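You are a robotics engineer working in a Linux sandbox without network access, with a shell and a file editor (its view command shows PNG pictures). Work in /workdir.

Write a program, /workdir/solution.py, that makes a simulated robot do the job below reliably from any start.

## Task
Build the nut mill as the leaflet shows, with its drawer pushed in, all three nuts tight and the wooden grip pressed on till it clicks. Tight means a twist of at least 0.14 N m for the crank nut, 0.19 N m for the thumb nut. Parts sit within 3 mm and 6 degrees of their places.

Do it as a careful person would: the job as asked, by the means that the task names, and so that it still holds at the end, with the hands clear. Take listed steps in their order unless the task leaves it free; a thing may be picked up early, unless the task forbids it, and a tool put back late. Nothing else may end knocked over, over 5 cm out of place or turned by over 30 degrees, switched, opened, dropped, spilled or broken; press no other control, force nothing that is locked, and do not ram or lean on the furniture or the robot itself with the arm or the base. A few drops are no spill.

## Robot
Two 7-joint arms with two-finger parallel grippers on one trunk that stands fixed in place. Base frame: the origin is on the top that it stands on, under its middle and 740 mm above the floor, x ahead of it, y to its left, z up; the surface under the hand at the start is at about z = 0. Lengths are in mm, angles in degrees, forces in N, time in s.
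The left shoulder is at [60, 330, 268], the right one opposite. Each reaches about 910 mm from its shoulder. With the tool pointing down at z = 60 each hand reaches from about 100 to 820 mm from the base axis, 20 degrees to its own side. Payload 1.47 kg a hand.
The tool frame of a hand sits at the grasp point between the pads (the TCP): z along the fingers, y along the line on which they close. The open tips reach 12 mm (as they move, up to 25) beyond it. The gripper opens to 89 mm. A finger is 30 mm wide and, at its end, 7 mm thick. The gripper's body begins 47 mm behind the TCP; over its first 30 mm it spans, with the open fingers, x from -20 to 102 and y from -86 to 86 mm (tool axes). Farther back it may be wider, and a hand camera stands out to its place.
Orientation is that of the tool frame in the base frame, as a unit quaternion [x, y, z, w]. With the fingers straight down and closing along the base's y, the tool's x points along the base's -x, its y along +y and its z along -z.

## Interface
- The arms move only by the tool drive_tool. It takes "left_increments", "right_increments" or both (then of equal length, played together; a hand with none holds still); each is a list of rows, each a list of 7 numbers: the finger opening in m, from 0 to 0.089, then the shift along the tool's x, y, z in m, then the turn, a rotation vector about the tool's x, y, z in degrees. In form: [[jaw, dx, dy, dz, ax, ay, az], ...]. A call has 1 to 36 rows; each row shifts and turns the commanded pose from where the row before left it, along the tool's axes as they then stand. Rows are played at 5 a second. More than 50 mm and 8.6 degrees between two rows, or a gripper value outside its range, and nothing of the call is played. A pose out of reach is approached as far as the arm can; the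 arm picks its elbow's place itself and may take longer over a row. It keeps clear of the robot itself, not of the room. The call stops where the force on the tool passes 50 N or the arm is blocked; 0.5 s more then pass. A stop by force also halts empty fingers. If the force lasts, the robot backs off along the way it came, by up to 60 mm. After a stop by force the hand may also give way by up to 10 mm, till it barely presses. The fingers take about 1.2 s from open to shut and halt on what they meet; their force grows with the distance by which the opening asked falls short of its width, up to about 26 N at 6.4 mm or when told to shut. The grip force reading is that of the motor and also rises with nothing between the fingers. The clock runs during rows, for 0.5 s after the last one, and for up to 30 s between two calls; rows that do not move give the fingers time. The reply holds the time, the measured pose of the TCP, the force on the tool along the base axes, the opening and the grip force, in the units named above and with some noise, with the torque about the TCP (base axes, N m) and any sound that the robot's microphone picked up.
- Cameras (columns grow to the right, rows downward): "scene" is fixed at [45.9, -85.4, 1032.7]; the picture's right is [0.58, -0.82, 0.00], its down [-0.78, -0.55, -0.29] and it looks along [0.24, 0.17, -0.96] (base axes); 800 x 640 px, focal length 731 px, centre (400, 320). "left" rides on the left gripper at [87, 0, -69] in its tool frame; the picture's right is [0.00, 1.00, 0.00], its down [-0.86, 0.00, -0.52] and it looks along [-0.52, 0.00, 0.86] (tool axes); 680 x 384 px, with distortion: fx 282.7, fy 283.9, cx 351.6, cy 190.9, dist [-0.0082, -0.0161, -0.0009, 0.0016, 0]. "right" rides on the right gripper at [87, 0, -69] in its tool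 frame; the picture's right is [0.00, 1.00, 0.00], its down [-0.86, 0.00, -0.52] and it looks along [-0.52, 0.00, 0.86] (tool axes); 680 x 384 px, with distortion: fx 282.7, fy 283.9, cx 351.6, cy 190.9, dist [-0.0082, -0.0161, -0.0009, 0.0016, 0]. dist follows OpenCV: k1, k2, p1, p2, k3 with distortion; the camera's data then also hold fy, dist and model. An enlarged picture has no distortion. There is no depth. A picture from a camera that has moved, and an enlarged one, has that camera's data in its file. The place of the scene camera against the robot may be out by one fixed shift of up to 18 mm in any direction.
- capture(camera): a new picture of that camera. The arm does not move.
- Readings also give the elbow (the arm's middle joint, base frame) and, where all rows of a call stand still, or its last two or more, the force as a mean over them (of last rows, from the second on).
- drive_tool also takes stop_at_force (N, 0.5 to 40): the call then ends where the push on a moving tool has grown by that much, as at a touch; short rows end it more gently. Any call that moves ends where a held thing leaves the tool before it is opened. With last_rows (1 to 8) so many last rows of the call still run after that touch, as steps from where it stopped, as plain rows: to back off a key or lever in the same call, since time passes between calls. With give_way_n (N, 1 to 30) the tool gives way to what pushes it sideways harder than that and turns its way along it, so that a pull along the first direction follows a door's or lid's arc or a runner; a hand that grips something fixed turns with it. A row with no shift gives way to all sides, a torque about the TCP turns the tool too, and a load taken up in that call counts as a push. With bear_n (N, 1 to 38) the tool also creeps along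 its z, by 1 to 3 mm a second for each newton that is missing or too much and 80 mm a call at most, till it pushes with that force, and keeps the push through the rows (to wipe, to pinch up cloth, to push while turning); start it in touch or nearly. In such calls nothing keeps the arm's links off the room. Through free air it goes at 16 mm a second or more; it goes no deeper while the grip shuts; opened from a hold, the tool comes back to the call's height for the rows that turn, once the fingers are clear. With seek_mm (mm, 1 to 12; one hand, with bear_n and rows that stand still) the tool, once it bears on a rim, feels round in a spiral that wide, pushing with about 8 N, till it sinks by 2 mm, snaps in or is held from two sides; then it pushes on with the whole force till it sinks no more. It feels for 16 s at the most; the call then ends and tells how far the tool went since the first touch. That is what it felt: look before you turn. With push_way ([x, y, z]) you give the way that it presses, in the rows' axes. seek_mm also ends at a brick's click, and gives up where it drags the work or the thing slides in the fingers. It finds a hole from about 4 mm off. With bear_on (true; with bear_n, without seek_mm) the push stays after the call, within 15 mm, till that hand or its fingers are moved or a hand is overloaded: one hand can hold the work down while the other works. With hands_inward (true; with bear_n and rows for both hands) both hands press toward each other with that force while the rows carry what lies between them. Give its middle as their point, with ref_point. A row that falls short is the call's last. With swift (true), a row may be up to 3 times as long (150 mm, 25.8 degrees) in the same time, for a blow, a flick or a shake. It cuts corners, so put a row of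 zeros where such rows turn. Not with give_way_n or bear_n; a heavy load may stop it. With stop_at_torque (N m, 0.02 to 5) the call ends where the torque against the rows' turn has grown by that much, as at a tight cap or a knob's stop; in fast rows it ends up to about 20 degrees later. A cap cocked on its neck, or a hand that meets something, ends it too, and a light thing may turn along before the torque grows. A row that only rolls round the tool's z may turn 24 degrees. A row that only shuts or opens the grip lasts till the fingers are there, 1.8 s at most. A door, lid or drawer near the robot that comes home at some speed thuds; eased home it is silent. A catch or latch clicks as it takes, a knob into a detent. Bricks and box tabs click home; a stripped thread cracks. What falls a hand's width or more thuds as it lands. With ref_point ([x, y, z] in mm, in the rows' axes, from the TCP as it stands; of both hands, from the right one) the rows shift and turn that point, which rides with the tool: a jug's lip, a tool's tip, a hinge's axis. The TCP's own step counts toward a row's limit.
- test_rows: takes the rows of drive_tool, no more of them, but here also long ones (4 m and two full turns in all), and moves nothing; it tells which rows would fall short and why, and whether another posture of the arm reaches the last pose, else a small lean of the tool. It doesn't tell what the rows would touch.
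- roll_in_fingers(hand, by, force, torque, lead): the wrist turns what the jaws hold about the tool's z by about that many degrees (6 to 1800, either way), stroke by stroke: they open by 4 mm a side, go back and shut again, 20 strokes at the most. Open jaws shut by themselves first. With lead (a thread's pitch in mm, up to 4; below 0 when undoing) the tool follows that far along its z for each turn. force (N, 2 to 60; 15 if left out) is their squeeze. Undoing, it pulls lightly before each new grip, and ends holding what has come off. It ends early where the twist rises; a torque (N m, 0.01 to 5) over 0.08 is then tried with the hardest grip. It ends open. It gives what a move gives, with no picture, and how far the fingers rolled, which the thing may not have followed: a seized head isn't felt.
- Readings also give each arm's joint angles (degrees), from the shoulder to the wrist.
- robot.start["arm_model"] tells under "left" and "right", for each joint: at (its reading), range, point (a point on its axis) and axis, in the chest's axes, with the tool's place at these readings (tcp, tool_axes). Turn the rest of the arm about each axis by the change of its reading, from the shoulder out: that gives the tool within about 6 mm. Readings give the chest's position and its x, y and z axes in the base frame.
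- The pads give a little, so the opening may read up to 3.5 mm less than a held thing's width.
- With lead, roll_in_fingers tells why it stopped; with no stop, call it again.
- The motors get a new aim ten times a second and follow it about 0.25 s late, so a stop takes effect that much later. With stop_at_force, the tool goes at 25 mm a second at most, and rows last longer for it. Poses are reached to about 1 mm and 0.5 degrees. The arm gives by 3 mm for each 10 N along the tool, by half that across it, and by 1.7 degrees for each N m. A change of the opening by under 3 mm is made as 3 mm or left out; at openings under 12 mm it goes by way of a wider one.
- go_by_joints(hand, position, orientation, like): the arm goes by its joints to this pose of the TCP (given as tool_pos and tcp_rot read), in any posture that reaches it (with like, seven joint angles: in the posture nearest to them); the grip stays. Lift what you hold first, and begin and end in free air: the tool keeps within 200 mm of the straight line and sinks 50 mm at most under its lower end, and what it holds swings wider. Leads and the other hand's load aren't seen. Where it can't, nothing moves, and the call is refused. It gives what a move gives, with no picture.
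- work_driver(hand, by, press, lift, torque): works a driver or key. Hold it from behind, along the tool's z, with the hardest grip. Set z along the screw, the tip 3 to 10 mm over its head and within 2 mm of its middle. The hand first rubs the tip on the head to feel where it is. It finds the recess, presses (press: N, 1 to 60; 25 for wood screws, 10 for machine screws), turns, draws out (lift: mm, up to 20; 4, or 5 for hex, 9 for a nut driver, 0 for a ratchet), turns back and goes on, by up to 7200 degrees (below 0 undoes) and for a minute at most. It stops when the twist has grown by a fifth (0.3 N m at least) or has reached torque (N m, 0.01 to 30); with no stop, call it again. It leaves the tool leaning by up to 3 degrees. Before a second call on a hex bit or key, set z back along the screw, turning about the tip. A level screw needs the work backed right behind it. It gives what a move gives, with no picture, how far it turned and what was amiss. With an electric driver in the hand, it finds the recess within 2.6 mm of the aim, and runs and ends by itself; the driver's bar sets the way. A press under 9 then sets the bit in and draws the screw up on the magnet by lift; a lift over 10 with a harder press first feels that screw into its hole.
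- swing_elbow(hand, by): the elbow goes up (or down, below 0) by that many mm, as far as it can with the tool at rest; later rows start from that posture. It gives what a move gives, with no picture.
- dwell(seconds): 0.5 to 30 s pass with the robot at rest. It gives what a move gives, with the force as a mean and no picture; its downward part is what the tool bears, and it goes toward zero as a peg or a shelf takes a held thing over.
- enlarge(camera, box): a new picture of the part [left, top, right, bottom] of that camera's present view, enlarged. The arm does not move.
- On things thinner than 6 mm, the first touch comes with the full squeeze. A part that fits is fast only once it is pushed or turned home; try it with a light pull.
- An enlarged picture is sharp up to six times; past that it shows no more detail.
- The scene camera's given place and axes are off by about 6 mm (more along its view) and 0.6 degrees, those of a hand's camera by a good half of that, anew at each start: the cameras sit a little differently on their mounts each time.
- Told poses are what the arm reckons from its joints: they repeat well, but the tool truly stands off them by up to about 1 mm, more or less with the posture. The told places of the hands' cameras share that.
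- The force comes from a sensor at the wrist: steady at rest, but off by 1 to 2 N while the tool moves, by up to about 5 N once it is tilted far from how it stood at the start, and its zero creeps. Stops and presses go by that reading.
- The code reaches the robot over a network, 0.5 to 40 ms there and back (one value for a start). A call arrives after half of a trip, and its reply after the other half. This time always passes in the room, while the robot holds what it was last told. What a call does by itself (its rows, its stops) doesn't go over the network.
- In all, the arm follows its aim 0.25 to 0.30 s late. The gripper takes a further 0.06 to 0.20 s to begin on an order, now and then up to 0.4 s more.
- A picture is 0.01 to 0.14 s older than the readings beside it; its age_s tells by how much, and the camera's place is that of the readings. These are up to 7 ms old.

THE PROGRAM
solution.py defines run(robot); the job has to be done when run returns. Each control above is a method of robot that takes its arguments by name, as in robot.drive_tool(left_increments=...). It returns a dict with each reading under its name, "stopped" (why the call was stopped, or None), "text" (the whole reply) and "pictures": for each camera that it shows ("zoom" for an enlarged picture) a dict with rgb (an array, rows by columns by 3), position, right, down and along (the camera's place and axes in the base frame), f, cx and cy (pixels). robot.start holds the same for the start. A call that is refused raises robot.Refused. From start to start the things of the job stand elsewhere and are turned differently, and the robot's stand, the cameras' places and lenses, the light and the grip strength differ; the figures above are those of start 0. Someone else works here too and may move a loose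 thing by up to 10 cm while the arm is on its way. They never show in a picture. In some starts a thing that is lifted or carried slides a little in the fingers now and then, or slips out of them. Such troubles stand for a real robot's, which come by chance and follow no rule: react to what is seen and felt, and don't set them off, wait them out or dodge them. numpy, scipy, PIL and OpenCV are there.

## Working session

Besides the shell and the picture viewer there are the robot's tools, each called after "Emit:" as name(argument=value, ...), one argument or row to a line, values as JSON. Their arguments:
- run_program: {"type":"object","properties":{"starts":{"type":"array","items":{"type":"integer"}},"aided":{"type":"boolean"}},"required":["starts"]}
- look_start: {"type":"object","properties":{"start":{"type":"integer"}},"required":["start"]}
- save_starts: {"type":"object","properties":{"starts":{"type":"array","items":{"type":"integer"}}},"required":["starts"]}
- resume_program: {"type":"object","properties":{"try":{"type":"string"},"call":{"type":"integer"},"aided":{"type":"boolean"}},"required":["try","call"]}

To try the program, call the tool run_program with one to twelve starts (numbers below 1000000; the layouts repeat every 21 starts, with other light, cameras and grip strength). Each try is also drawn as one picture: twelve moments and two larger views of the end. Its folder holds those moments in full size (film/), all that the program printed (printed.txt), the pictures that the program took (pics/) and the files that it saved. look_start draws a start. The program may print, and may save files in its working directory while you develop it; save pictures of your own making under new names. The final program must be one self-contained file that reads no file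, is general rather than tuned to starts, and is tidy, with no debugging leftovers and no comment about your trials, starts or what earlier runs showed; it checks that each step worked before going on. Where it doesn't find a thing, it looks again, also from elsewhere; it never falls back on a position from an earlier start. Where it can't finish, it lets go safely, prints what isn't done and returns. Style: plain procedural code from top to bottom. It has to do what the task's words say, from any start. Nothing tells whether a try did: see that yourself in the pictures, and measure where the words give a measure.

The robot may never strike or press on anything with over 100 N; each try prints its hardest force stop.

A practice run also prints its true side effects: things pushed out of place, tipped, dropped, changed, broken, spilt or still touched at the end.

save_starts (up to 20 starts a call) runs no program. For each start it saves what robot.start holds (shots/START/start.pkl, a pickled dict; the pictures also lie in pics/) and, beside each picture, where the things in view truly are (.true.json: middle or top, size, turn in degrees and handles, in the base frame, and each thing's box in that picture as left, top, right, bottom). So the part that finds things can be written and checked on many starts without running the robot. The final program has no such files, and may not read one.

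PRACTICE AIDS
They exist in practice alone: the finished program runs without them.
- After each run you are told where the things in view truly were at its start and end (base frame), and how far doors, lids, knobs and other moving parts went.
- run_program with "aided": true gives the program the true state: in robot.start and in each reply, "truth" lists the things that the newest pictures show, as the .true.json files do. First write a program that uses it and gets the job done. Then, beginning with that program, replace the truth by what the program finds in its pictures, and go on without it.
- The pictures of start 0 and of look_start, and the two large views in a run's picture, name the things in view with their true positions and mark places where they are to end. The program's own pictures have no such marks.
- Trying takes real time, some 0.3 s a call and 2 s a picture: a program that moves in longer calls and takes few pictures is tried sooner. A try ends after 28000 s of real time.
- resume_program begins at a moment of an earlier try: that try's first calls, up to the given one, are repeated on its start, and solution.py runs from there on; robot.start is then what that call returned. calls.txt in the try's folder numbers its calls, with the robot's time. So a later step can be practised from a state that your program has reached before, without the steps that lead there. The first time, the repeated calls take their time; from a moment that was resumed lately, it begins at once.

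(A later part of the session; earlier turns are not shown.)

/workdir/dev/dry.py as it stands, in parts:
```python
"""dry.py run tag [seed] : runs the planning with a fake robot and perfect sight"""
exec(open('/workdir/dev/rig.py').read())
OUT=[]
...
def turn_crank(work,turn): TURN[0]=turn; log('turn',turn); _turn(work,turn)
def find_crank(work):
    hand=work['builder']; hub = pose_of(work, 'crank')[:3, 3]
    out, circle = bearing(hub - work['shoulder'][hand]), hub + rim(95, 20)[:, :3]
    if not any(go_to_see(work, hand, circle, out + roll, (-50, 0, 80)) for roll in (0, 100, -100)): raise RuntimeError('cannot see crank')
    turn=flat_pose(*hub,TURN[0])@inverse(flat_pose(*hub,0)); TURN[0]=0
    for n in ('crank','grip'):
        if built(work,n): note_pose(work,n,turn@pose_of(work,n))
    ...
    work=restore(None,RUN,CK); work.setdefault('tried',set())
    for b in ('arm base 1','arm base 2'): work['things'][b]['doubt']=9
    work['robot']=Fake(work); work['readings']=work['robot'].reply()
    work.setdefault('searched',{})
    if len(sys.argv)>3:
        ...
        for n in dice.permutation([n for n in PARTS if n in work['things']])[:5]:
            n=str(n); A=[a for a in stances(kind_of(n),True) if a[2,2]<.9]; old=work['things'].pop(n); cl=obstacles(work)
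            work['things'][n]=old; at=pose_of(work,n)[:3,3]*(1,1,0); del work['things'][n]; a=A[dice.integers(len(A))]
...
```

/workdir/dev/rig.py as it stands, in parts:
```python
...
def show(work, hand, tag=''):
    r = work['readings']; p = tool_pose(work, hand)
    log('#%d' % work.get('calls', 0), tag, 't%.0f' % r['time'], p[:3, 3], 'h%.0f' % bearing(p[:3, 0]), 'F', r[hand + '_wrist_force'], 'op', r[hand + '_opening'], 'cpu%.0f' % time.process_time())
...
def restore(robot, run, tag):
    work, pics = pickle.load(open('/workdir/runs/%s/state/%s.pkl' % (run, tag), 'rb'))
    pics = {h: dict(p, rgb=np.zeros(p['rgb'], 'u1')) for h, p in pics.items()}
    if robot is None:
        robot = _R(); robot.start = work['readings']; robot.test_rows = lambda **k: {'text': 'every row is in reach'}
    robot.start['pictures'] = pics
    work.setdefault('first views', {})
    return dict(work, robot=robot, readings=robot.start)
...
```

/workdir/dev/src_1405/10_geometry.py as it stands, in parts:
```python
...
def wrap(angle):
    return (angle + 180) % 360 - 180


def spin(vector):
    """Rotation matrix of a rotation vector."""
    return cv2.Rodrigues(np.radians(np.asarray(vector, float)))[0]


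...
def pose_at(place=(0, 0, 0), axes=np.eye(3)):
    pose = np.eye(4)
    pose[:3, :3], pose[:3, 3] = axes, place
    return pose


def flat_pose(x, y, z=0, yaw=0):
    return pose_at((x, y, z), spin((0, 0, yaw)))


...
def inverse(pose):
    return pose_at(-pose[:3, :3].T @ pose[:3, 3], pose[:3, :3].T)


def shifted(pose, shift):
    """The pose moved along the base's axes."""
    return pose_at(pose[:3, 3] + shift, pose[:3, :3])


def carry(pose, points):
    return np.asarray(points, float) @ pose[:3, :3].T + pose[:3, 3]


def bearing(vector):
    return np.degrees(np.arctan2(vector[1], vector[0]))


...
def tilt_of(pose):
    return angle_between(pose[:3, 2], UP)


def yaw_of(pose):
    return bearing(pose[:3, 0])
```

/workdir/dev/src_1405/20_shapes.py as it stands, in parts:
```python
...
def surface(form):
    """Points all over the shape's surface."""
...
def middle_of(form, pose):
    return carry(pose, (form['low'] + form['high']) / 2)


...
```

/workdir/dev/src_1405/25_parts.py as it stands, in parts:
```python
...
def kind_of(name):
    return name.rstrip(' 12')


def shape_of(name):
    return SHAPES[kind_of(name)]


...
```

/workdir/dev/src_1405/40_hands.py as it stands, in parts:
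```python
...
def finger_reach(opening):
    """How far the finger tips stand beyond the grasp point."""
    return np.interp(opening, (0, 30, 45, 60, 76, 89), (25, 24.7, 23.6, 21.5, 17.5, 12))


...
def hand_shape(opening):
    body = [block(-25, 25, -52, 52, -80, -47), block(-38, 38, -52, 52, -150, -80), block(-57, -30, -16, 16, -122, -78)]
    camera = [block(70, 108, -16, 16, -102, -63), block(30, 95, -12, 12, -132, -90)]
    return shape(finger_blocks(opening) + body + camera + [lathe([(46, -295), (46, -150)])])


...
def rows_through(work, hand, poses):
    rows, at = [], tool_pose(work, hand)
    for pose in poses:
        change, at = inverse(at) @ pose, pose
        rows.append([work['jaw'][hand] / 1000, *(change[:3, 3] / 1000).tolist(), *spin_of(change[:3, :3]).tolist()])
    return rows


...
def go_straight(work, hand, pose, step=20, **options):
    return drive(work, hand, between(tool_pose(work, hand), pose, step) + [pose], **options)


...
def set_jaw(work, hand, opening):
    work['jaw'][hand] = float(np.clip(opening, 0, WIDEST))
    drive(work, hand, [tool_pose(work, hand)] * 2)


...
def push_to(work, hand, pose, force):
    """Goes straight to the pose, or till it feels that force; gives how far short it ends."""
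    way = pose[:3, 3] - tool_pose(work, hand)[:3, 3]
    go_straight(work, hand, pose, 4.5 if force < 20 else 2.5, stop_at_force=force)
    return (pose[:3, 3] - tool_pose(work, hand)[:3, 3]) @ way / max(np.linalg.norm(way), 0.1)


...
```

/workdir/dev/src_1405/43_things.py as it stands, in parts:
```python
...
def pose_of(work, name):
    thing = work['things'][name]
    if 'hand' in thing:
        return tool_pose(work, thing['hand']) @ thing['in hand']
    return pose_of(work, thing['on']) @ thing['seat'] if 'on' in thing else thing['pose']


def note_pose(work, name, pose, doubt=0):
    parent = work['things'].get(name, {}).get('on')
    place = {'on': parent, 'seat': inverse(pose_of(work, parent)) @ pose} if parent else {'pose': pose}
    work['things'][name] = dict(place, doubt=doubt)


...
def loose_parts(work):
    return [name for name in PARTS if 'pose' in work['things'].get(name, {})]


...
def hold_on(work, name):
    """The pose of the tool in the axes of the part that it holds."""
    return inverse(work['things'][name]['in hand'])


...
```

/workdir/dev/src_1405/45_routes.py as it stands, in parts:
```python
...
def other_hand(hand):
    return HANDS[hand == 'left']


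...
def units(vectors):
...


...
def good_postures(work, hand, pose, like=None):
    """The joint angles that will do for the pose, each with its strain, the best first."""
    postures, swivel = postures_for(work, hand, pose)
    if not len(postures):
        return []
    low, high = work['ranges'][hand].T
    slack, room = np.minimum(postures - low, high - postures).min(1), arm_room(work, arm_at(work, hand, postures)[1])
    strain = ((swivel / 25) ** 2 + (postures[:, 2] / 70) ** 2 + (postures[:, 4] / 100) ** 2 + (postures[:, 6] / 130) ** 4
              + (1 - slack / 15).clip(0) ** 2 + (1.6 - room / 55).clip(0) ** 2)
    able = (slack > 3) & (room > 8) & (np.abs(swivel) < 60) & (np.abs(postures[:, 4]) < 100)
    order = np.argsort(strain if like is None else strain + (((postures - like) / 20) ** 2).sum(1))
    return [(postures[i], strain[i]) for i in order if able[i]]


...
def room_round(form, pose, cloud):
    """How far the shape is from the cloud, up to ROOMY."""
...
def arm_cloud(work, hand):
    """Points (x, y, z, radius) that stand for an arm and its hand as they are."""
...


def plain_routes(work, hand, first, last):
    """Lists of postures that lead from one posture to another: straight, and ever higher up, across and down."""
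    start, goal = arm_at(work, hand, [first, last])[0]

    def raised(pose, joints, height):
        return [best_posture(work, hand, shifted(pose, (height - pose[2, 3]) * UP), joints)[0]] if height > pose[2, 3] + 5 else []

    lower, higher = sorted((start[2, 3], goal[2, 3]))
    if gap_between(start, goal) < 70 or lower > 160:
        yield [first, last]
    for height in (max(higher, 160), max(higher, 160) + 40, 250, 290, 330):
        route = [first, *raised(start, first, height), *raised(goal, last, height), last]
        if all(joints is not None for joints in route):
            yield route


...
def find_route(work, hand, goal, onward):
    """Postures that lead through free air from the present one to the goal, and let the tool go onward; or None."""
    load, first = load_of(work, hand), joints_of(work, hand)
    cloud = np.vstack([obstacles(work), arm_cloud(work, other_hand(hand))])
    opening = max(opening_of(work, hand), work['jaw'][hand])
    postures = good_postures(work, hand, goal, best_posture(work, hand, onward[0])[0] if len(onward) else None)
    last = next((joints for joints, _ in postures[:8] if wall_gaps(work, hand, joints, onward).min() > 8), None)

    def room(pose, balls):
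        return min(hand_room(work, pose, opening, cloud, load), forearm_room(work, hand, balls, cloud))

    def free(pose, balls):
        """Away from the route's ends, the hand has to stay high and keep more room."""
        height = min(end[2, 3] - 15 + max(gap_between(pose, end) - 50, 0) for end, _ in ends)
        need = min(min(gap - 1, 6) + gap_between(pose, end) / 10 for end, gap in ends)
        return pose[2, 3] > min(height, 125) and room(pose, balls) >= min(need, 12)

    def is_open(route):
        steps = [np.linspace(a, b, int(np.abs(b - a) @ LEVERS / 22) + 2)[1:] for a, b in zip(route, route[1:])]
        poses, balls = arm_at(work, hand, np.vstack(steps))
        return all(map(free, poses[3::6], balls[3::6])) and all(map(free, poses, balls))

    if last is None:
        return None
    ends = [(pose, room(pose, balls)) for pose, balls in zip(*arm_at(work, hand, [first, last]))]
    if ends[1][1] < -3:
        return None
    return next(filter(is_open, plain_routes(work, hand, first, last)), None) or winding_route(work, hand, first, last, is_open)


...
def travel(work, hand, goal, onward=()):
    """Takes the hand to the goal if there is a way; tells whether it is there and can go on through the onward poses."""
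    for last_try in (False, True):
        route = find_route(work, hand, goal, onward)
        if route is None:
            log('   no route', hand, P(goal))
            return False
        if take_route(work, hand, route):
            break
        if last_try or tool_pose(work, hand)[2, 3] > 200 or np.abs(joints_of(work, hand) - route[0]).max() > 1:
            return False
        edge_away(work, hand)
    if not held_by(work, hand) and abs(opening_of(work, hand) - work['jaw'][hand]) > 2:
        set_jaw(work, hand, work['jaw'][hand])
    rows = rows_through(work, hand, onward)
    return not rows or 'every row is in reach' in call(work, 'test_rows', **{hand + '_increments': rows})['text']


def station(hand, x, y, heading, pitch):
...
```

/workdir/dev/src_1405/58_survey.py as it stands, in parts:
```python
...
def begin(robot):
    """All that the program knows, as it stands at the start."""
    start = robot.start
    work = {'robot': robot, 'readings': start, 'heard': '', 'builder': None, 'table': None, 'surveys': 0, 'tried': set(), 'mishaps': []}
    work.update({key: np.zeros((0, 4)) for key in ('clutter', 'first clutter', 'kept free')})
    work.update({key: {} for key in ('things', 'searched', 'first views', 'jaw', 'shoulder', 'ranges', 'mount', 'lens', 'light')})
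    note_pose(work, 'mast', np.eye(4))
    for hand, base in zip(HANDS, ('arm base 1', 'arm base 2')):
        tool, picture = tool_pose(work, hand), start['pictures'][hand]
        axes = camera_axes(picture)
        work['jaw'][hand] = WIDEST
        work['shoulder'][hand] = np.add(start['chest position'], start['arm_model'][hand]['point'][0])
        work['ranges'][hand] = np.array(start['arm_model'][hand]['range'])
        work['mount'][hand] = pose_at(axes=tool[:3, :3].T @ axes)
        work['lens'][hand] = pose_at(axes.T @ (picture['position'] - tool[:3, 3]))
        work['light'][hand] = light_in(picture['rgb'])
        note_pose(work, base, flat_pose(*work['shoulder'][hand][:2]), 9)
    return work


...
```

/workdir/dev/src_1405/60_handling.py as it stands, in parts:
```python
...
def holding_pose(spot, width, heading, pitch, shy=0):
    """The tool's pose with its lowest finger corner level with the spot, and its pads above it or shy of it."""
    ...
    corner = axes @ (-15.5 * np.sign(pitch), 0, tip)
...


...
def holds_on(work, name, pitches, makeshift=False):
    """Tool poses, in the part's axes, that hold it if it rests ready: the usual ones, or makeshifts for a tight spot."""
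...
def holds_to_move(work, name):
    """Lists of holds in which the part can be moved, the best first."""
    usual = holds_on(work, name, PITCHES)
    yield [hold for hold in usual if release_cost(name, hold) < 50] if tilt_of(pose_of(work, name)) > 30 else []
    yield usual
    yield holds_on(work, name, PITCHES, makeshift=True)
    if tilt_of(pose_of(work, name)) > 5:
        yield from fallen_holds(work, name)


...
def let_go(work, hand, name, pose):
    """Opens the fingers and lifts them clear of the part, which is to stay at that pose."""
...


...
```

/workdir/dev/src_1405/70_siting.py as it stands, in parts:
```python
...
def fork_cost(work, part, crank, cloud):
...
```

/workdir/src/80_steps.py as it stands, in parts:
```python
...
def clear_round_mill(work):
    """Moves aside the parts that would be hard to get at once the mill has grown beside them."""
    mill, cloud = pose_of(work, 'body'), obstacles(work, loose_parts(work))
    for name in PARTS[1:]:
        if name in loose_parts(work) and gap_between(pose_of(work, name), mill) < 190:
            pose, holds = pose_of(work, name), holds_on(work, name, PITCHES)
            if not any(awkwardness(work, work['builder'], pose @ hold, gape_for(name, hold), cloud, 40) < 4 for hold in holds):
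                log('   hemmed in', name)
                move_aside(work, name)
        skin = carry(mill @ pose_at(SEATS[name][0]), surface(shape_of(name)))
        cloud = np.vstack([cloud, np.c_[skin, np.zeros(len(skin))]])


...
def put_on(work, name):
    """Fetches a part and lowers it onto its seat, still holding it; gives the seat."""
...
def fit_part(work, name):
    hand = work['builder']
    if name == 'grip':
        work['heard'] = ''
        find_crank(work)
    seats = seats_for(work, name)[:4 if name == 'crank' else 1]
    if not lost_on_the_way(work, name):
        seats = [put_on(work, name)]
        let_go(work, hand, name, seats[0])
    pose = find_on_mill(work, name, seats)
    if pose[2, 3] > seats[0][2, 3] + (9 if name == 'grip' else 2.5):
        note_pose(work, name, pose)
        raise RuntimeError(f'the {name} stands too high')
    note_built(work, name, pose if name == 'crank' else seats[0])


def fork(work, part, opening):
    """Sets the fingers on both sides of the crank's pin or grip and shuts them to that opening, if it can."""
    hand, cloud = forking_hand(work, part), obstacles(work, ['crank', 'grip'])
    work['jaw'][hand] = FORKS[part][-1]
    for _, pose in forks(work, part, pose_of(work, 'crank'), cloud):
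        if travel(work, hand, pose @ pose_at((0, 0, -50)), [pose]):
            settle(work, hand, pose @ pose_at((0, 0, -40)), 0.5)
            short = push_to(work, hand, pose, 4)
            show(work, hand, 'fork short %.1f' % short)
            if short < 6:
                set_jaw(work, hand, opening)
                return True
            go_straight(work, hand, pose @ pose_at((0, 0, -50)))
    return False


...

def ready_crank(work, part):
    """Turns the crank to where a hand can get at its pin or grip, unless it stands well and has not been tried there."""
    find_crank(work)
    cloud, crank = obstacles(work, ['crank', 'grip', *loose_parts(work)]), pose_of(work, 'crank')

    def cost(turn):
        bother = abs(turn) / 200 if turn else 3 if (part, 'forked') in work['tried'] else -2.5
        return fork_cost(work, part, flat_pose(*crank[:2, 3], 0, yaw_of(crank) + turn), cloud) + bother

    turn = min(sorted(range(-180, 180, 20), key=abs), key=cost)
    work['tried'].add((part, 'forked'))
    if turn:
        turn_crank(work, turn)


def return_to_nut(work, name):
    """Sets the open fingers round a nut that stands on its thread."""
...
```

```bash
cd /workdir && for s in 2 11; do echo == $s; grep -v -E "refused|no route|astray" runs/053_start$s/log.txt | cut -c1-260; done
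```

```text
== 2
near drawer [241.8 535.5  -0. ] y-179.0 t0.0
near thumb nut 2 [288.2 137.8   0. ] y-0.0 t0.0
near crank [311.6 195.7   1.5] y101.6 t1.0
near crank nut [191.  397.8  -0. ] y-0.0 t0.0
near grip [252.3 365.6   9.5] y74.1 t82.0
collar [104.  256.3  -0. ] y0.0 t0.0 -59.21340466418048
     every row is in reach
left pitch -37 from 90 first failing inner corner [(37, 0, None), (37, 30, None), (10, 0, None)] by joints down to 76 [ 57.7 -24.1   1.7 168.5   0.5  72.5  -0.2] my room [np.float64(-4.2), np.float64(-0.0), np.float64(4.5), np.float64(9.4)]
     every row is in reach
left pitch -30 from 90 first failing inner corner [(37, 0, None), (37, 30, None), (10, 0, None)] by joints down to 76 [ 58.9 -35.1   0.7 173.7   0.3  71.4  -0.1] my room [np.float64(-4.4), np.float64(-0.3), np.float64(4.2), np.float64(9.0)]
     left hand would fall short: row 27, 28, 29, 30, 31, 32, 33 (row 27: the arm would meet the robot's body; short by 4.0 mm and 0.0 degrees; no clear posture reaches the las
left pitch -22 from 90 first failing inner corner [(37, 0, 62), (37, 30, None), (10, 0, 62)] by joints down to 76 [ 91.3 -60.5 -43.9 177.9 -31.9  81.4  27.1] my room [np.float64(-4.7), np.float64(-0.7), np.float64(3.8), np.float64(8.6)]
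     every row is in reach
left pitch -15 from 110 first failing inner corner [(37, 0, None), (37, 30, None), (10, 0, None)] by joints down to 102 [ 94.5 -66.8 -48.9 178.3 -39.7  80.7  31.7] my room [np.float64(-10.6), np.float64(-7.1), np.float64(-2.2), np.float64(2.8)]
left 15 cannot
     left hand would fall short: row 2, 3, 4, 5, 6, 7, 8, 9, 10, 11, 12, 13, 14, 15, 16, 17, 18, 19, 20, 21, 22, 23, 24, 25, 26, 27, 28, 29, 30, 31, 32, 33 (row 2: the arm wou
left pitch 30 from 100 first failing inner corner [(37, 0, 87), (37, 30, 87), (10, 0, 87)] by joints down to 94 [ 28.4 -34.9  35.5 169.8  17.3  72.  164. ] my room [np.float64(-22.1), np.float64(-22.1), np.float64(-18.5), np.float64(-14.2)]
     left hand would fall short: row 28, 29, 30, 31, 32, 33 (row 28: the arm would meet the robot's body; short by 3.0 mm and 0.0 degrees; no clear posture reaches the last po
left pitch 45 from 90 first failing inner corner [(37, 0, 61), (37, 30, None), (10, 0, 61)] by joints down to 76 [ 118.7  -25.9  -64.1  161.8  -17.9   78.7 -161. ] my room [np.float64(-3.8), np.float64(0.3), np.float64(5.0), np.float64(9.8)]
     every row is in reach
left pitch 60 from 90 first failing inner corner [(37, 0, None), (37, 30, None), (10, 0, None)] by joints down to 76 [  -7.4   13.    64.6  152.5   -8.3   82.8 -169.8] my room [np.float64(-3.3), np.float64(0.8), np.float64(5.4), np.float64(9.7)]
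left 75 cannot
     right hand would fall short: row 27, 28, 29, 30, 31, 32, 33 (row 27: the arm would meet the robot's body; short by 4.0 mm and 0.0 degrees; no clear posture reaches the la
right pitch -37 from 90 first failing inner corner [(37, 0, 62), (37, 30, None), (10, 0, 62)] by joints down to 76 [ 56.2  24.4  28.2 122.9  61.2  13.9  81.1] my room [np.float64(-4.2), np.float64(-0.0), np.float64(4.5), np.float64(9.4)]
     every row is in reach
right pitch -30 from 90 first failing inner corner [(37, 0, None), (37, 30, None), (10, 0, None)] by joints down to 76 [ 49.6  26.   34.2 124.   26.2  12.4 112.8] my room [np.float64(-4.4), np.float64(-0.3), np.float64(4.2), np.float64(9.0)]
     every row is in reach
right pitch -22 from 90 first failing inner corner [(37, 0, None), (37, 30, None), (10, 0, None)] by joints down to 84 [ 54.4  24.9  28.3 121.    9.3  20.5 129.5] my room [np.float64(-4.7), np.float64(-0.7), np.float64(3.8), np.float64(8.6)]
   #372 drive_tool: right hand out of reach, approached as far as the arm can: row 1 (row 1: the arm would meet the other arm; short by 5.0 mm and 0.0 degrees)
   #373 drive_tool: right hand out of reach, approached as far as the arm can: row 1 (row 1: the arm would meet the other arm; short by 4.0 mm and 0.0 degrees)
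     right hand would fall short: row 2 (row 2: the arm would meet the other arm; short by 4.0 mm and 0.0 degrees; no clear posture reaches the last pose from here)
right pitch -15 from 110 first failing inner corner [(37, 0, 87), (37, 30, 87), (10, 0, 87)] by joints down to 106 [ 63.3  22.3  18.4 119.8   6.5  27.5 133.3] my room [np.float64(-10.6), np.float64(-7.1), np.float64(-2.2), np.float64(2.8)]
right 15 cannot
right 30 cannot
     right hand would fall short: row 28, 29, 30, 31, 32, 33 (row 28: the arm would meet the robot's body; short by 4.0 mm and 0.0 degrees; no clear posture reaches the last p
right pitch 45 from 100 first failing inner corner [(37, 0, 61), (37, 30, None), (10, 0, 61)] by joints down to 98 [ 50.8  36.6  11.8 113.6 -99.8 -32.2  46.4] my room [np.float64(-3.8), np.float64(0.3), np.float64(5.0), np.float64(9.8)]
   #393 drive_tool: right hand out of reach, approached as far as the arm can: row 1 (row 1: the arm would meet the other arm; short by 12.0 mm and 0.0 degrees)
right 60 cannot
right 75 cannot
== 11
near drawer [286.5 -99.9  -0. ] y-85.9 t0.0
near crank [ 178.7 -221.1    1.4] y-105.3 t2.4
near crank nut [ 147.9 -151.4    0. ] y-0.0 t0.0
near grip [ 294.2 -195.5    9.5] y-114.4 t82.0
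collar [ 103.8 -254.4    0. ] y0.0 t0.0 59.78221467953881
     every row is in reach
right pitch -37 from 90 first failing inner corner [(37, 0, None), (37, 30, None), (10, 0, None)] by joints down to 76 [ 57.9 -23.6   2.2 168.3   0.8  72.5  -0.7] my room [np.float64(-3.9), np.float64(0.2), np.float64(4.6), np.float64(9.4)]
     every row is in reach
right pitch -30 from 90 first failing inner corner [(37, 0, None), (37, 30, None), (10, 0, None)] by joints down to 76 [ 59.2 -34.8   0.9 173.6   0.6  71.4  -0.3] my room [np.float64(-4.2), np.float64(-0.1), np.float64(4.3), np.float64(9.0)]
     every row is in reach
right pitch -22 from 90 first failing inner corner [(37, 0, None), (37, 30, None), (10, 0, None)] by joints down to 76 [ 92.  -60.4 -43.3 178.  -31.6  81.2  27.3] my room [np.float64(-4.5), np.float64(-0.5), np.float64(3.9), np.float64(8.6)]
right -15 cannot
right 15 cannot
     right hand would fall short: row 2 (row 2: the arm would meet the robot's body; short by 4.0 mm and 0.0 degrees; no clear posture reaches the last pose from here)
right pitch 30 from 100 first failing inner corner [(37, 0, 87), (37, 30, 87), (10, 0, 87)] by joints down to 96 [  88.9  -33.3  -33.3  169.5  -15.8   71.2 -165.3] my room [np.float64(-21.6), np.float64(-21.5), np.float64(-18.5), np.float64(-14.2)]
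     right hand would fall short: row 28, 29, 30, 31, 32, 33 (row 28: the arm would meet the robot's body; short by 4.0 mm and 0.0 degrees; no clear posture reaches the last p
right pitch 45 from 90 first failing inner corner [(37, 0, 61), (37, 30, None), (10, 0, 61)] by joints down to 76 [ 119.   -25.7  -63.7  161.9  -17.8   78.6 -161. ] my room [np.float64(-3.6), np.float64(0.5), np.float64(5.0), np.float64(9.8)]
     every row is in reach
right pitch 60 from 90 first failing inner corner [(37, 0, None), (37, 30, None), (10, 0, None)] by joints down to 76 [  -7.    13.3   64.6  152.3   -8.5   82.9 -169.9] my room [np.float64(-3.1), np.float64(1.0), np.float64(5.5), np.float64(10.2)]
     every row is in reach
right pitch 75 from 90 first failing inner corner [(37, 0, None), (37, 30, None), (10, 0, None)] by joints down to 76 [  17.    28.9   39.3  142.6  -11.    91.8 -164.6] my room [np.float64(-72.0), np.float64(-72.0), np.float64(-72.0), np.float64(-72.0)]
     left hand would fall short: row 27, 28, 29, 30, 31, 32, 33 (row 27: the arm would meet the robot's body; short by 3.0 mm and 0.0 degrees; no clear posture reaches the las
left pitch -37 from 90 first failing inner corner [(37, 0, 62), (37, 30, None), (10, 0, 62)] by joints down to 76 [ 47.4  26.4  37.9 124.3  55.4   9.7  85.1] my room [np.float64(-3.9), np.float64(0.2), np.float64(4.6), np.float64(9.4)]
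     every row is in reach
left pitch -30 from 90 first failing inner corner [(37, 0, None), (37, 30, None), (10, 0, None)] by joints down to 76 [ 48.4  26.1  35.5 124.5  25.7  11.8 113.5] my room [np.float64(-4.2), np.float64(-0.1), np.float64(4.3), np.float64(9.0)]
     left hand would fall short: row 27, 28, 29, 30, 31, 32, 33 (row 27: the arm would meet the robot's body; short by 4.0 mm and 0.0 degrees; no clear posture reaches the las
left pitch -22 from 90 first failing inner corner [(37, 0, 62), (37, 30, None), (10, 0, 62)] by joints down to 84 [ 54.5  24.6  28.1 121.3   9.5  20.3 130.1] my room [np.float64(-4.5), np.float64(-0.5), np.float64(3.9), np.float64(8.6)]
   #265 drive_tool: left hand out of reach, approached as far as the arm can: row 1 (row 1: the arm would meet the other arm; short by 5.0 mm and 0.0 degrees)
   #266 drive_tool: left hand out of reach, approached as far as the arm can: row 1 (row 1: the arm would meet the other arm; short by 4.0 mm and 0.0 degrees)
     left hand would fall short: row 2 (row 2: the arm would meet the other arm; short by 4.0 mm and 0.0 degrees; no clear posture reaches the last pose from here)
left pitch -15 from 110 first failing inner corner [(37, 0, 87), (37, 30, 87), (10, 0, 87)] by joints down to 106 [ 56.4  23.2  25.4 120.2   0.   27.3 138.6] my room [np.float64(-10.5), np.float64(-7.1), np.float64(-2.2), np.float64(2.8)]
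left 15 cannot
left 30 cannot
     every row is in reach
left pitch 45 from 100 first failing inner corner [(37, 0, None), (37, 30, None), (10, 0, None)] by joints down to 98 [ 12.5  47.3  58.2 133.1 -35.8  -4.  -31.3] my room [np.float64(-3.6), np.float64(0.5), np.float64(5.0), np.float64(9.8)]
   #284 drive_tool: left hand out of reach, approached as far as the arm can: row 1 (row 1: the arm would meet the other arm; short by 12.0 mm and 0.0 degrees)
     left hand would fall short: row 25, 26, 27, 28, 29, 30, 31, 32, 33 (row 25: the arm would meet the robot's body; short by 3.0 mm and 0.0 degrees; no clear posture reaches
left pitch 60 from 110 first failing inner corner [(37, 0, 64), (37, 30, None), (10, 0, 64)] by joints down to 76 [ 63.9  43.9  -2.8 118.7 -68.9 -53.6  19.7] my room [np.float64(-3.1), np.float64(1.0), np.float64(5.5), np.float64(10.2)]
left 75 cannot
```

```bash
cd /workdir
cat > /tmp/e2.py <<'EOF'
import sys; sys.path.insert(0,'/workdir/dev'); from ed import *
fn('obstacles', '''def cloud_of(name, pose, doubt=0):
    """Points (x, y, z, doubt) on a thing at that pose."""
    skin = carry(pose, surface(shape_of(name)))
    return np.c_[skin, np.full(len(skin), doubt)]


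def obstacles(work, leave_out=()):
    """Points on everything that stands on the table."""
    return np.vstack([work['clutter']] + [cloud_of(name, pose_of(work, name), thing['doubt'])
                                          for name, thing in work['things'].items() if name not in leave_out and 'hand' not in thing])
''')
sub('''        skin = carry(mill @ pose_at(SEATS[name][0]), surface(shape_of(name)))
        cloud = np.vstack([cloud, np.c_[skin, np.zeros(len(skin))]])
''', '''        cloud = np.vstack([cloud, cloud_of(name, mill @ pose_at(SEATS[name][0]))])
''')
sub("note_pose(work, base, flat_pose(*work['shoulder'][hand][:2]), 9)", "note_pose(work, base, flat_pose(*work['shoulder'][hand][:2]), 2)")
sub('''def plain_routes(''', '''def base_cloud(work, hand):
    """Points on an arm's base, with the berth that the robot gives it in moves by joints."""
    return cloud_of('arm base', flat_pose(*work['shoulder'][hand][:2]), 9)


def stand_off(work, hand, goal):
    """The goal, or a pose beside it if it is too near to an arm's base for a move by joints."""
    nearer = HANDS[int(goal[1, 3] < 0)]
    lack = 8 - room_round(hand_shape(work['jaw'][hand]), goal, base_cloud(work, nearer))
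    return shifted(goal, 1.2 * lack * units((goal[:3, 3] - work['shoulder'][nearer]) * (1, 1, 0))) if lack > 0 else goal


def plain_routes(''')
sub("cloud = np.vstack([obstacles(work), arm_cloud(work, other_hand(hand))])\n    opening", "cloud = np.vstack([obstacles(work), arm_cloud(work, other_hand(hand)), *(base_cloud(work, arm) for arm in HANDS)])\n    opening")
sub('''    for last_try in (False, True):
        route = find_route(work, hand, goal, onward)
''', '''    stop = stand_off(work, hand, goal)
    for last_try in (False, True):
        route = find_route(work, hand, stop, onward)
''')
sub('''        set_jaw(work, hand, work['jaw'][hand])
    rows = rows_through(work, hand, onward)
''', '''        set_jaw(work, hand, work['jaw'][hand])
    if stop is not goal:
        go_straight(work, hand, goal, 6)
    rows = rows_through(work, hand, onward)
''')
sub('''              + (1 - slack / 15).clip(0) ** 2 + (1.6 - room / 55).clip(0) ** 2)''',
    '''              + ((postures[:, 3] - 169) / 4.5).clip(0) ** 2 + (1 - slack / 15).clip(0) ** 2 + (1.6 - room / 55).clip(0) ** 2)''')
fn('holds_on', '''def holds_on(work, name, pitches, makeshift=False, shy=0):
    """Tool poses, in the part's axes, that hold it if it rests ready: the usual ones, or makeshifts for a tight spot."""
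    pose, form, kind = pose_of(work, name), shape_of(name), kind_of(name)
    spots, tips, width, headings = SPARE_HOLDS.get(kind, HOLDS[kind]) if makeshift else HOLDS[kind]
    if tilt_of(pose) < 30:
        holds = [(holding_pose((*spot, 1.5 if makeshift and tips < 5 else tips), width, heading, pitch, shy), spot)
                 for pitch, spot, heading in product(pitches, spots, headings)]
        # The pads have to reach well past the middle of its top, or they squeeze it out.
        return [hold for hold, spot in holds if carry(inverse(hold), (*spot, form['high'][2]))[2] < finger_reach(width) - 3.5]
    if tilt_of(pose) > 125 or kind not in LIE_READY:
        return []
    spots, headings = carry(pose, [(0, 0, min(tips + more, form['high'][2] - 3)) for more in (6, 12)]), (0, 180)
    if makeshift and kind == 'grip':
        spots, headings = [middle_of(form, pose)], (90, 270)
    floor = carry(pose, surface(form))[:, 2].min() + 1.5
    return [inverse(pose) @ holding_pose((x, y, max(floor, z - 9)), width, bearing(pose[:3, 2]) + heading, pitch, shy)
            for pitch, (x, y, z), heading in product(pitches, spots, headings)]
''')
sub('''    yield holds_on(work, name, PITCHES, makeshift=True)
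''', '''    for shy in (0, 4, 8, 12):
        yield holds_on(work, name, PITCHES, makeshift=True, shy=shy)
''')
sub('''        seats = [put_on(work, name)]
        let_go(work, hand, name, seats[0])
''', '''        seats = [put_on(work, name)]
        if name == 'bar':
            # The crank's weight leans the shaft as far as its play allows; the bar takes up its own play the other way.
            against = spin((0, 0, yaw_of(pose_of(work, 'body')) + CRANK_YAW)) @ (-1, 0, 0)
            push_to(work, hand, shifted(seats[0] @ hold_on(work, name), against), 3)
            show(work, hand, 'bar set')
        let_go(work, hand, name, seats[0])
''')
fn('ready_crank', '''def ready_crank(work, part):
    """Turns the crank to where a hand can get at its pin or grip, away from where that has been tried."""
    find_crank(work)
    cloud, crank = obstacles(work, ['crank', 'grip', *loose_parts(work)]), pose_of(work, 'crank')
    tried = work['crank tried'].setdefault(part, [])

    def cost(turn):
        yaw = yaw_of(crank) + turn
        bother = (abs(turn) / 200 if turn else -2.5) + sum(max(6 - abs(wrap(yaw - other)) / 10, 0) for other in tried)
        return fork_cost(work, part, flat_pose(*crank[:2, 3], 0, yaw), cloud) + bother

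    turn = min(sorted(range(-180, 180, 20), key=abs), key=cost)
    tried.append(yaw_of(crank) + turn)
    if turn:
        turn_crank(work, turn)
''')
sub("for key in ('things', 'searched', 'first views', 'jaw',", "for key in ('things', 'searched', 'first views', 'crank tried', 'jaw',")
EOF
python /tmp/e2.py && python dev/lint.py && sed -i "s/work\['things'\]\[b\]\['doubt'\]=9/work['things'][b]['doubt']=2/; s/work.setdefault('searched',{})/work.setdefault('searched',{}); work.setdefault('crank tried',{})/" dev/dry.py && grep -n "'tried'" src/*.py | cut -c1-170; python - <<'EOF'
exec(open('/workdir/dev/rig.py').read())
w=restore(None,'052_start126','mishap806'); print(w['ranges']['left'])
EOF
```

```text
unused [] dups set() lines 2835
src/58_survey.py:14:    work = {'robot': robot, 'readings': start, 'heard': '', 'builder': None, 'table': None, 'surveys': 0, 'tried': set(), 'mishaps': []}
src/80_steps.py:246:        work['tried'].add(name)
src/80_steps.py:286:    return name in work['tried'] and name not in work['things']
[[-175.  175.]
 [-116.  118.]
 [-175.  175.]
 [  -3.  181.]
 [-175.  175.]
 [ -95.  178.]
 [-175.  175.]]
```

```bash
cd /workdir && cat > /tmp/e3.py <<'EOF'
import sys; sys.path.insert(0,'/workdir/dev'); from ed import *
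sub('''    tried = work['crank tried'].setdefault(part, [])

    def cost(turn):
        yaw = yaw_of(crank) + turn
        bother = (abs(turn) / 200 if turn else -2.5) + sum(max(6 - abs(wrap(yaw - other)) / 10, 0) for other in tried)
        return fork_cost(work, part, flat_pose(*crank[:2, 3], 0, yaw), cloud) + bother

    turn = min(sorted(range(-180, 180, 20), key=abs), key=cost)
    tried.append(yaw_of(crank) + turn)
''', '''
    def cost(turn):
        yaw = yaw_of(crank) + turn
        tried = sum(max(6 - abs(wrap(yaw - other)) / 10, 0) for other in work['forked'].get(part, ()))
        return fork_cost(work, part, flat_pose(*crank[:2, 3], 0, yaw), cloud) + tried + (abs(turn) / 200 if turn else -2.5)

    turn = min(sorted(range(-180, 180, 20), key=abs), key=cost)
''')
sub("'crank tried', 'jaw',", "'forked', 'jaw',")
sub('''    work['jaw'][hand] = FORKS[part][-1]
    for _, pose in forks''', '''    work['jaw'][hand] = FORKS[part][-1]
    work['forked'].setdefault(part, []).append(yaw_of(pose_of(work, 'crank')))
    for _, pose in forks''')
EOF
python /tmp/e3.py && python dev/lint.py && sed -i "s/'crank tried'/'forked'/" dev/dry.py && ls runs/*/state/fresh.pkl | cut -d/ -f2 | xargs -P2 -I{} timeout 280 python dev/dry.py {} fresh 2>&1 | cut -c1-230
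```

```text
unused [] dups set() lines 2834
038_start25 OK missing [] sim 537 cpu 45 moved ['thumb', 'ring', 'bush'] drags 4 noroute 0 slow [] []
038_start22 OK missing [] sim 525 cpu 46 moved ['bush', 'collar', 'thumb', 'crank'] drags 0 noroute 3 slow [] []
038_start26 OK missing [] sim 559 cpu 37 moved ['ring', 'spacer', 'hopper', 'grip'] drags 3 noroute 0 slow [] []
038_start27 OK missing [] sim 530 cpu 41 moved ['ring', 'spacer', 'crank', 'bush', 'bar', 'thumb'] drags 0 noroute 0 slow [] []
038_start29 OK missing [] sim 408 cpu 25 moved [] drags 0 noroute 2 slow [] []
038_start28 OK missing [] sim 527 cpu 41 moved ['crank', 'bar', 'crank'] drags 3 noroute 0 slow [] []
039_start33 OK missing [] sim 428 cpu 36 moved ['spacer', 'collar'] drags 0 noroute 16 slow [] []
039_start34 OK missing [] sim 473 cpu 36 moved ['crank'] drags 3 noroute 2 slow [] ['   WALL guard [ 58.2  49.1  38.8  28.4  18.8  10.5   3.5  -2.4  -7.5 -11.9 -11.7]']
039_start39 OK missing [] sim 516 cpu 44 moved ['thumb', 'thumb', 'collar'] drags 0 noroute 0 slow [] []
039_start40 OK missing [] sim 516 cpu 34 moved ['drawer', 'crank', 'grip'] drags 2 noroute 3 slow [] []
At 364 s: the crank nut is not to be seen.
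At 364 s: the crank nut is not to be seen.
044_start101 FAILED fitting the crank nut missing ['crank nut'] sim 365 cpu 27 moved ['crank', 'grip'] drags 0 noroute 2 slow [] []
044_start100 OK missing [] sim 546 cpu 54 moved ['drawer', 'thumb', 'thumb', 'bush', 'collar', 'crank'] drags 1 noroute 0 slow [] []
044_start84 OK missing [] sim 507 cpu 36 moved ['crank', 'grip'] drags 1 noroute 3 slow [] []
044_start87 OK missing [] sim 489 cpu 34 moved ['spacer', 'bush'] drags 3 noroute 2 slow [] []
044_start86 OK missing [] sim 452 cpu 47 moved ['grip', 'collar', 'crank'] drags 0 noroute 1 slow ['drawer 19'] []
At 243 s: the thumb nut 2 is not to be seen.
At 247 s: the thumb nut 2 is not to be seen.
044_start93 FAILED fitting the thumb nut 2 missing ['thumb nut 2'] sim 252 cpu 20 moved ['spacer', 'ring', 'crank'] drags 0 noroute 1 slow [] []
044_start94 OK missing [] sim 500 cpu 37 moved ['spacer', 'collar', 'crank', 'drawer', 'thumb', 'thumb'] drags 0 noroute 0 slow [] []
At 500 s: the grip does not click.
044_start95 OK missing [] sim 545 cpu 44 moved ['bush', 'ring', 'thumb', 'thumb', 'collar', 'crank'] drags 0 noroute 4 slow [] ['   WALL guard [20.1 18.2 16.5 14.8 13.2 11.7 10.2  8.8  7.5  6.2  5.   3.8  2.7  1.7  0.7 ']
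044_start98 OK missing [] sim 549 cpu 41 moved ['hopper', 'thumb', 'crank', 'grip'] drags 2 noroute 0 slow [] []
044_start99 OK missing [] sim 475 cpu 34 moved ['crank', 'grip'] drags 1 noroute 0 slow [] []
```

```bash
cd /workdir; ls; ls dev; wc -l src/*
```

```text
data
dev
pics
runs
shots
solution.py
src
start0
__pycache__
aid10.py
ba.py
base0.py
build.py
cal10.npy
dims.py
drops.py
dry
dry.py
ed.py
exp.py
final.py
hm.py
inject.py
kin.py
l.sh
l0.png
l1.png
lg.sh
lint.py
m.png
m0.png
m1.png
m2.py
m5.png
meas.py
mk.py
mkstate.py
mont.py
o0.txt
o1.txt
o2.txt
ov.py
ov0.png
ov1.png
ov2.png
ov3.png
ov4.png
rig.py
route106.pkl
slid_cases.pkl
src_0800
src_0820
src_0935
src_1115
src_1245
src_1405
src_drops
sv.py
t10.py
t11.py
t12.py
t13.py
t14.py
t15.py
t16.py
t17.py
t18.py
t19.py
t2.py
t20.py
t21.py
t22.py
t23.py
t24.py
t25.py
t26.py
t27.py
t28.py
t29.py
t3.py
t30.py
t31.py
t32.py
t33.py
t34.py
t35.py
t4.py
t5.py
t6.py
t7.py
t8.py
t9.py
vw.py
x1.py
    11 src/00_head.py
    67 src/10_geometry.py
   142 src/20_shapes.py
   134 src/25_parts.py
   145 src/30_fitting.py
    57 src/35_colours.py
   111 src/40_hands.py
    63 src/43_things.py
   369 src/45_routes.py
   169 src/50_looking.py
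   344 src/55_finding.py
   182 src/58_survey.py
   321 src/60_handling.py
   185 src/70_siting.py
   534 src/80_steps.py
  2834 total
```

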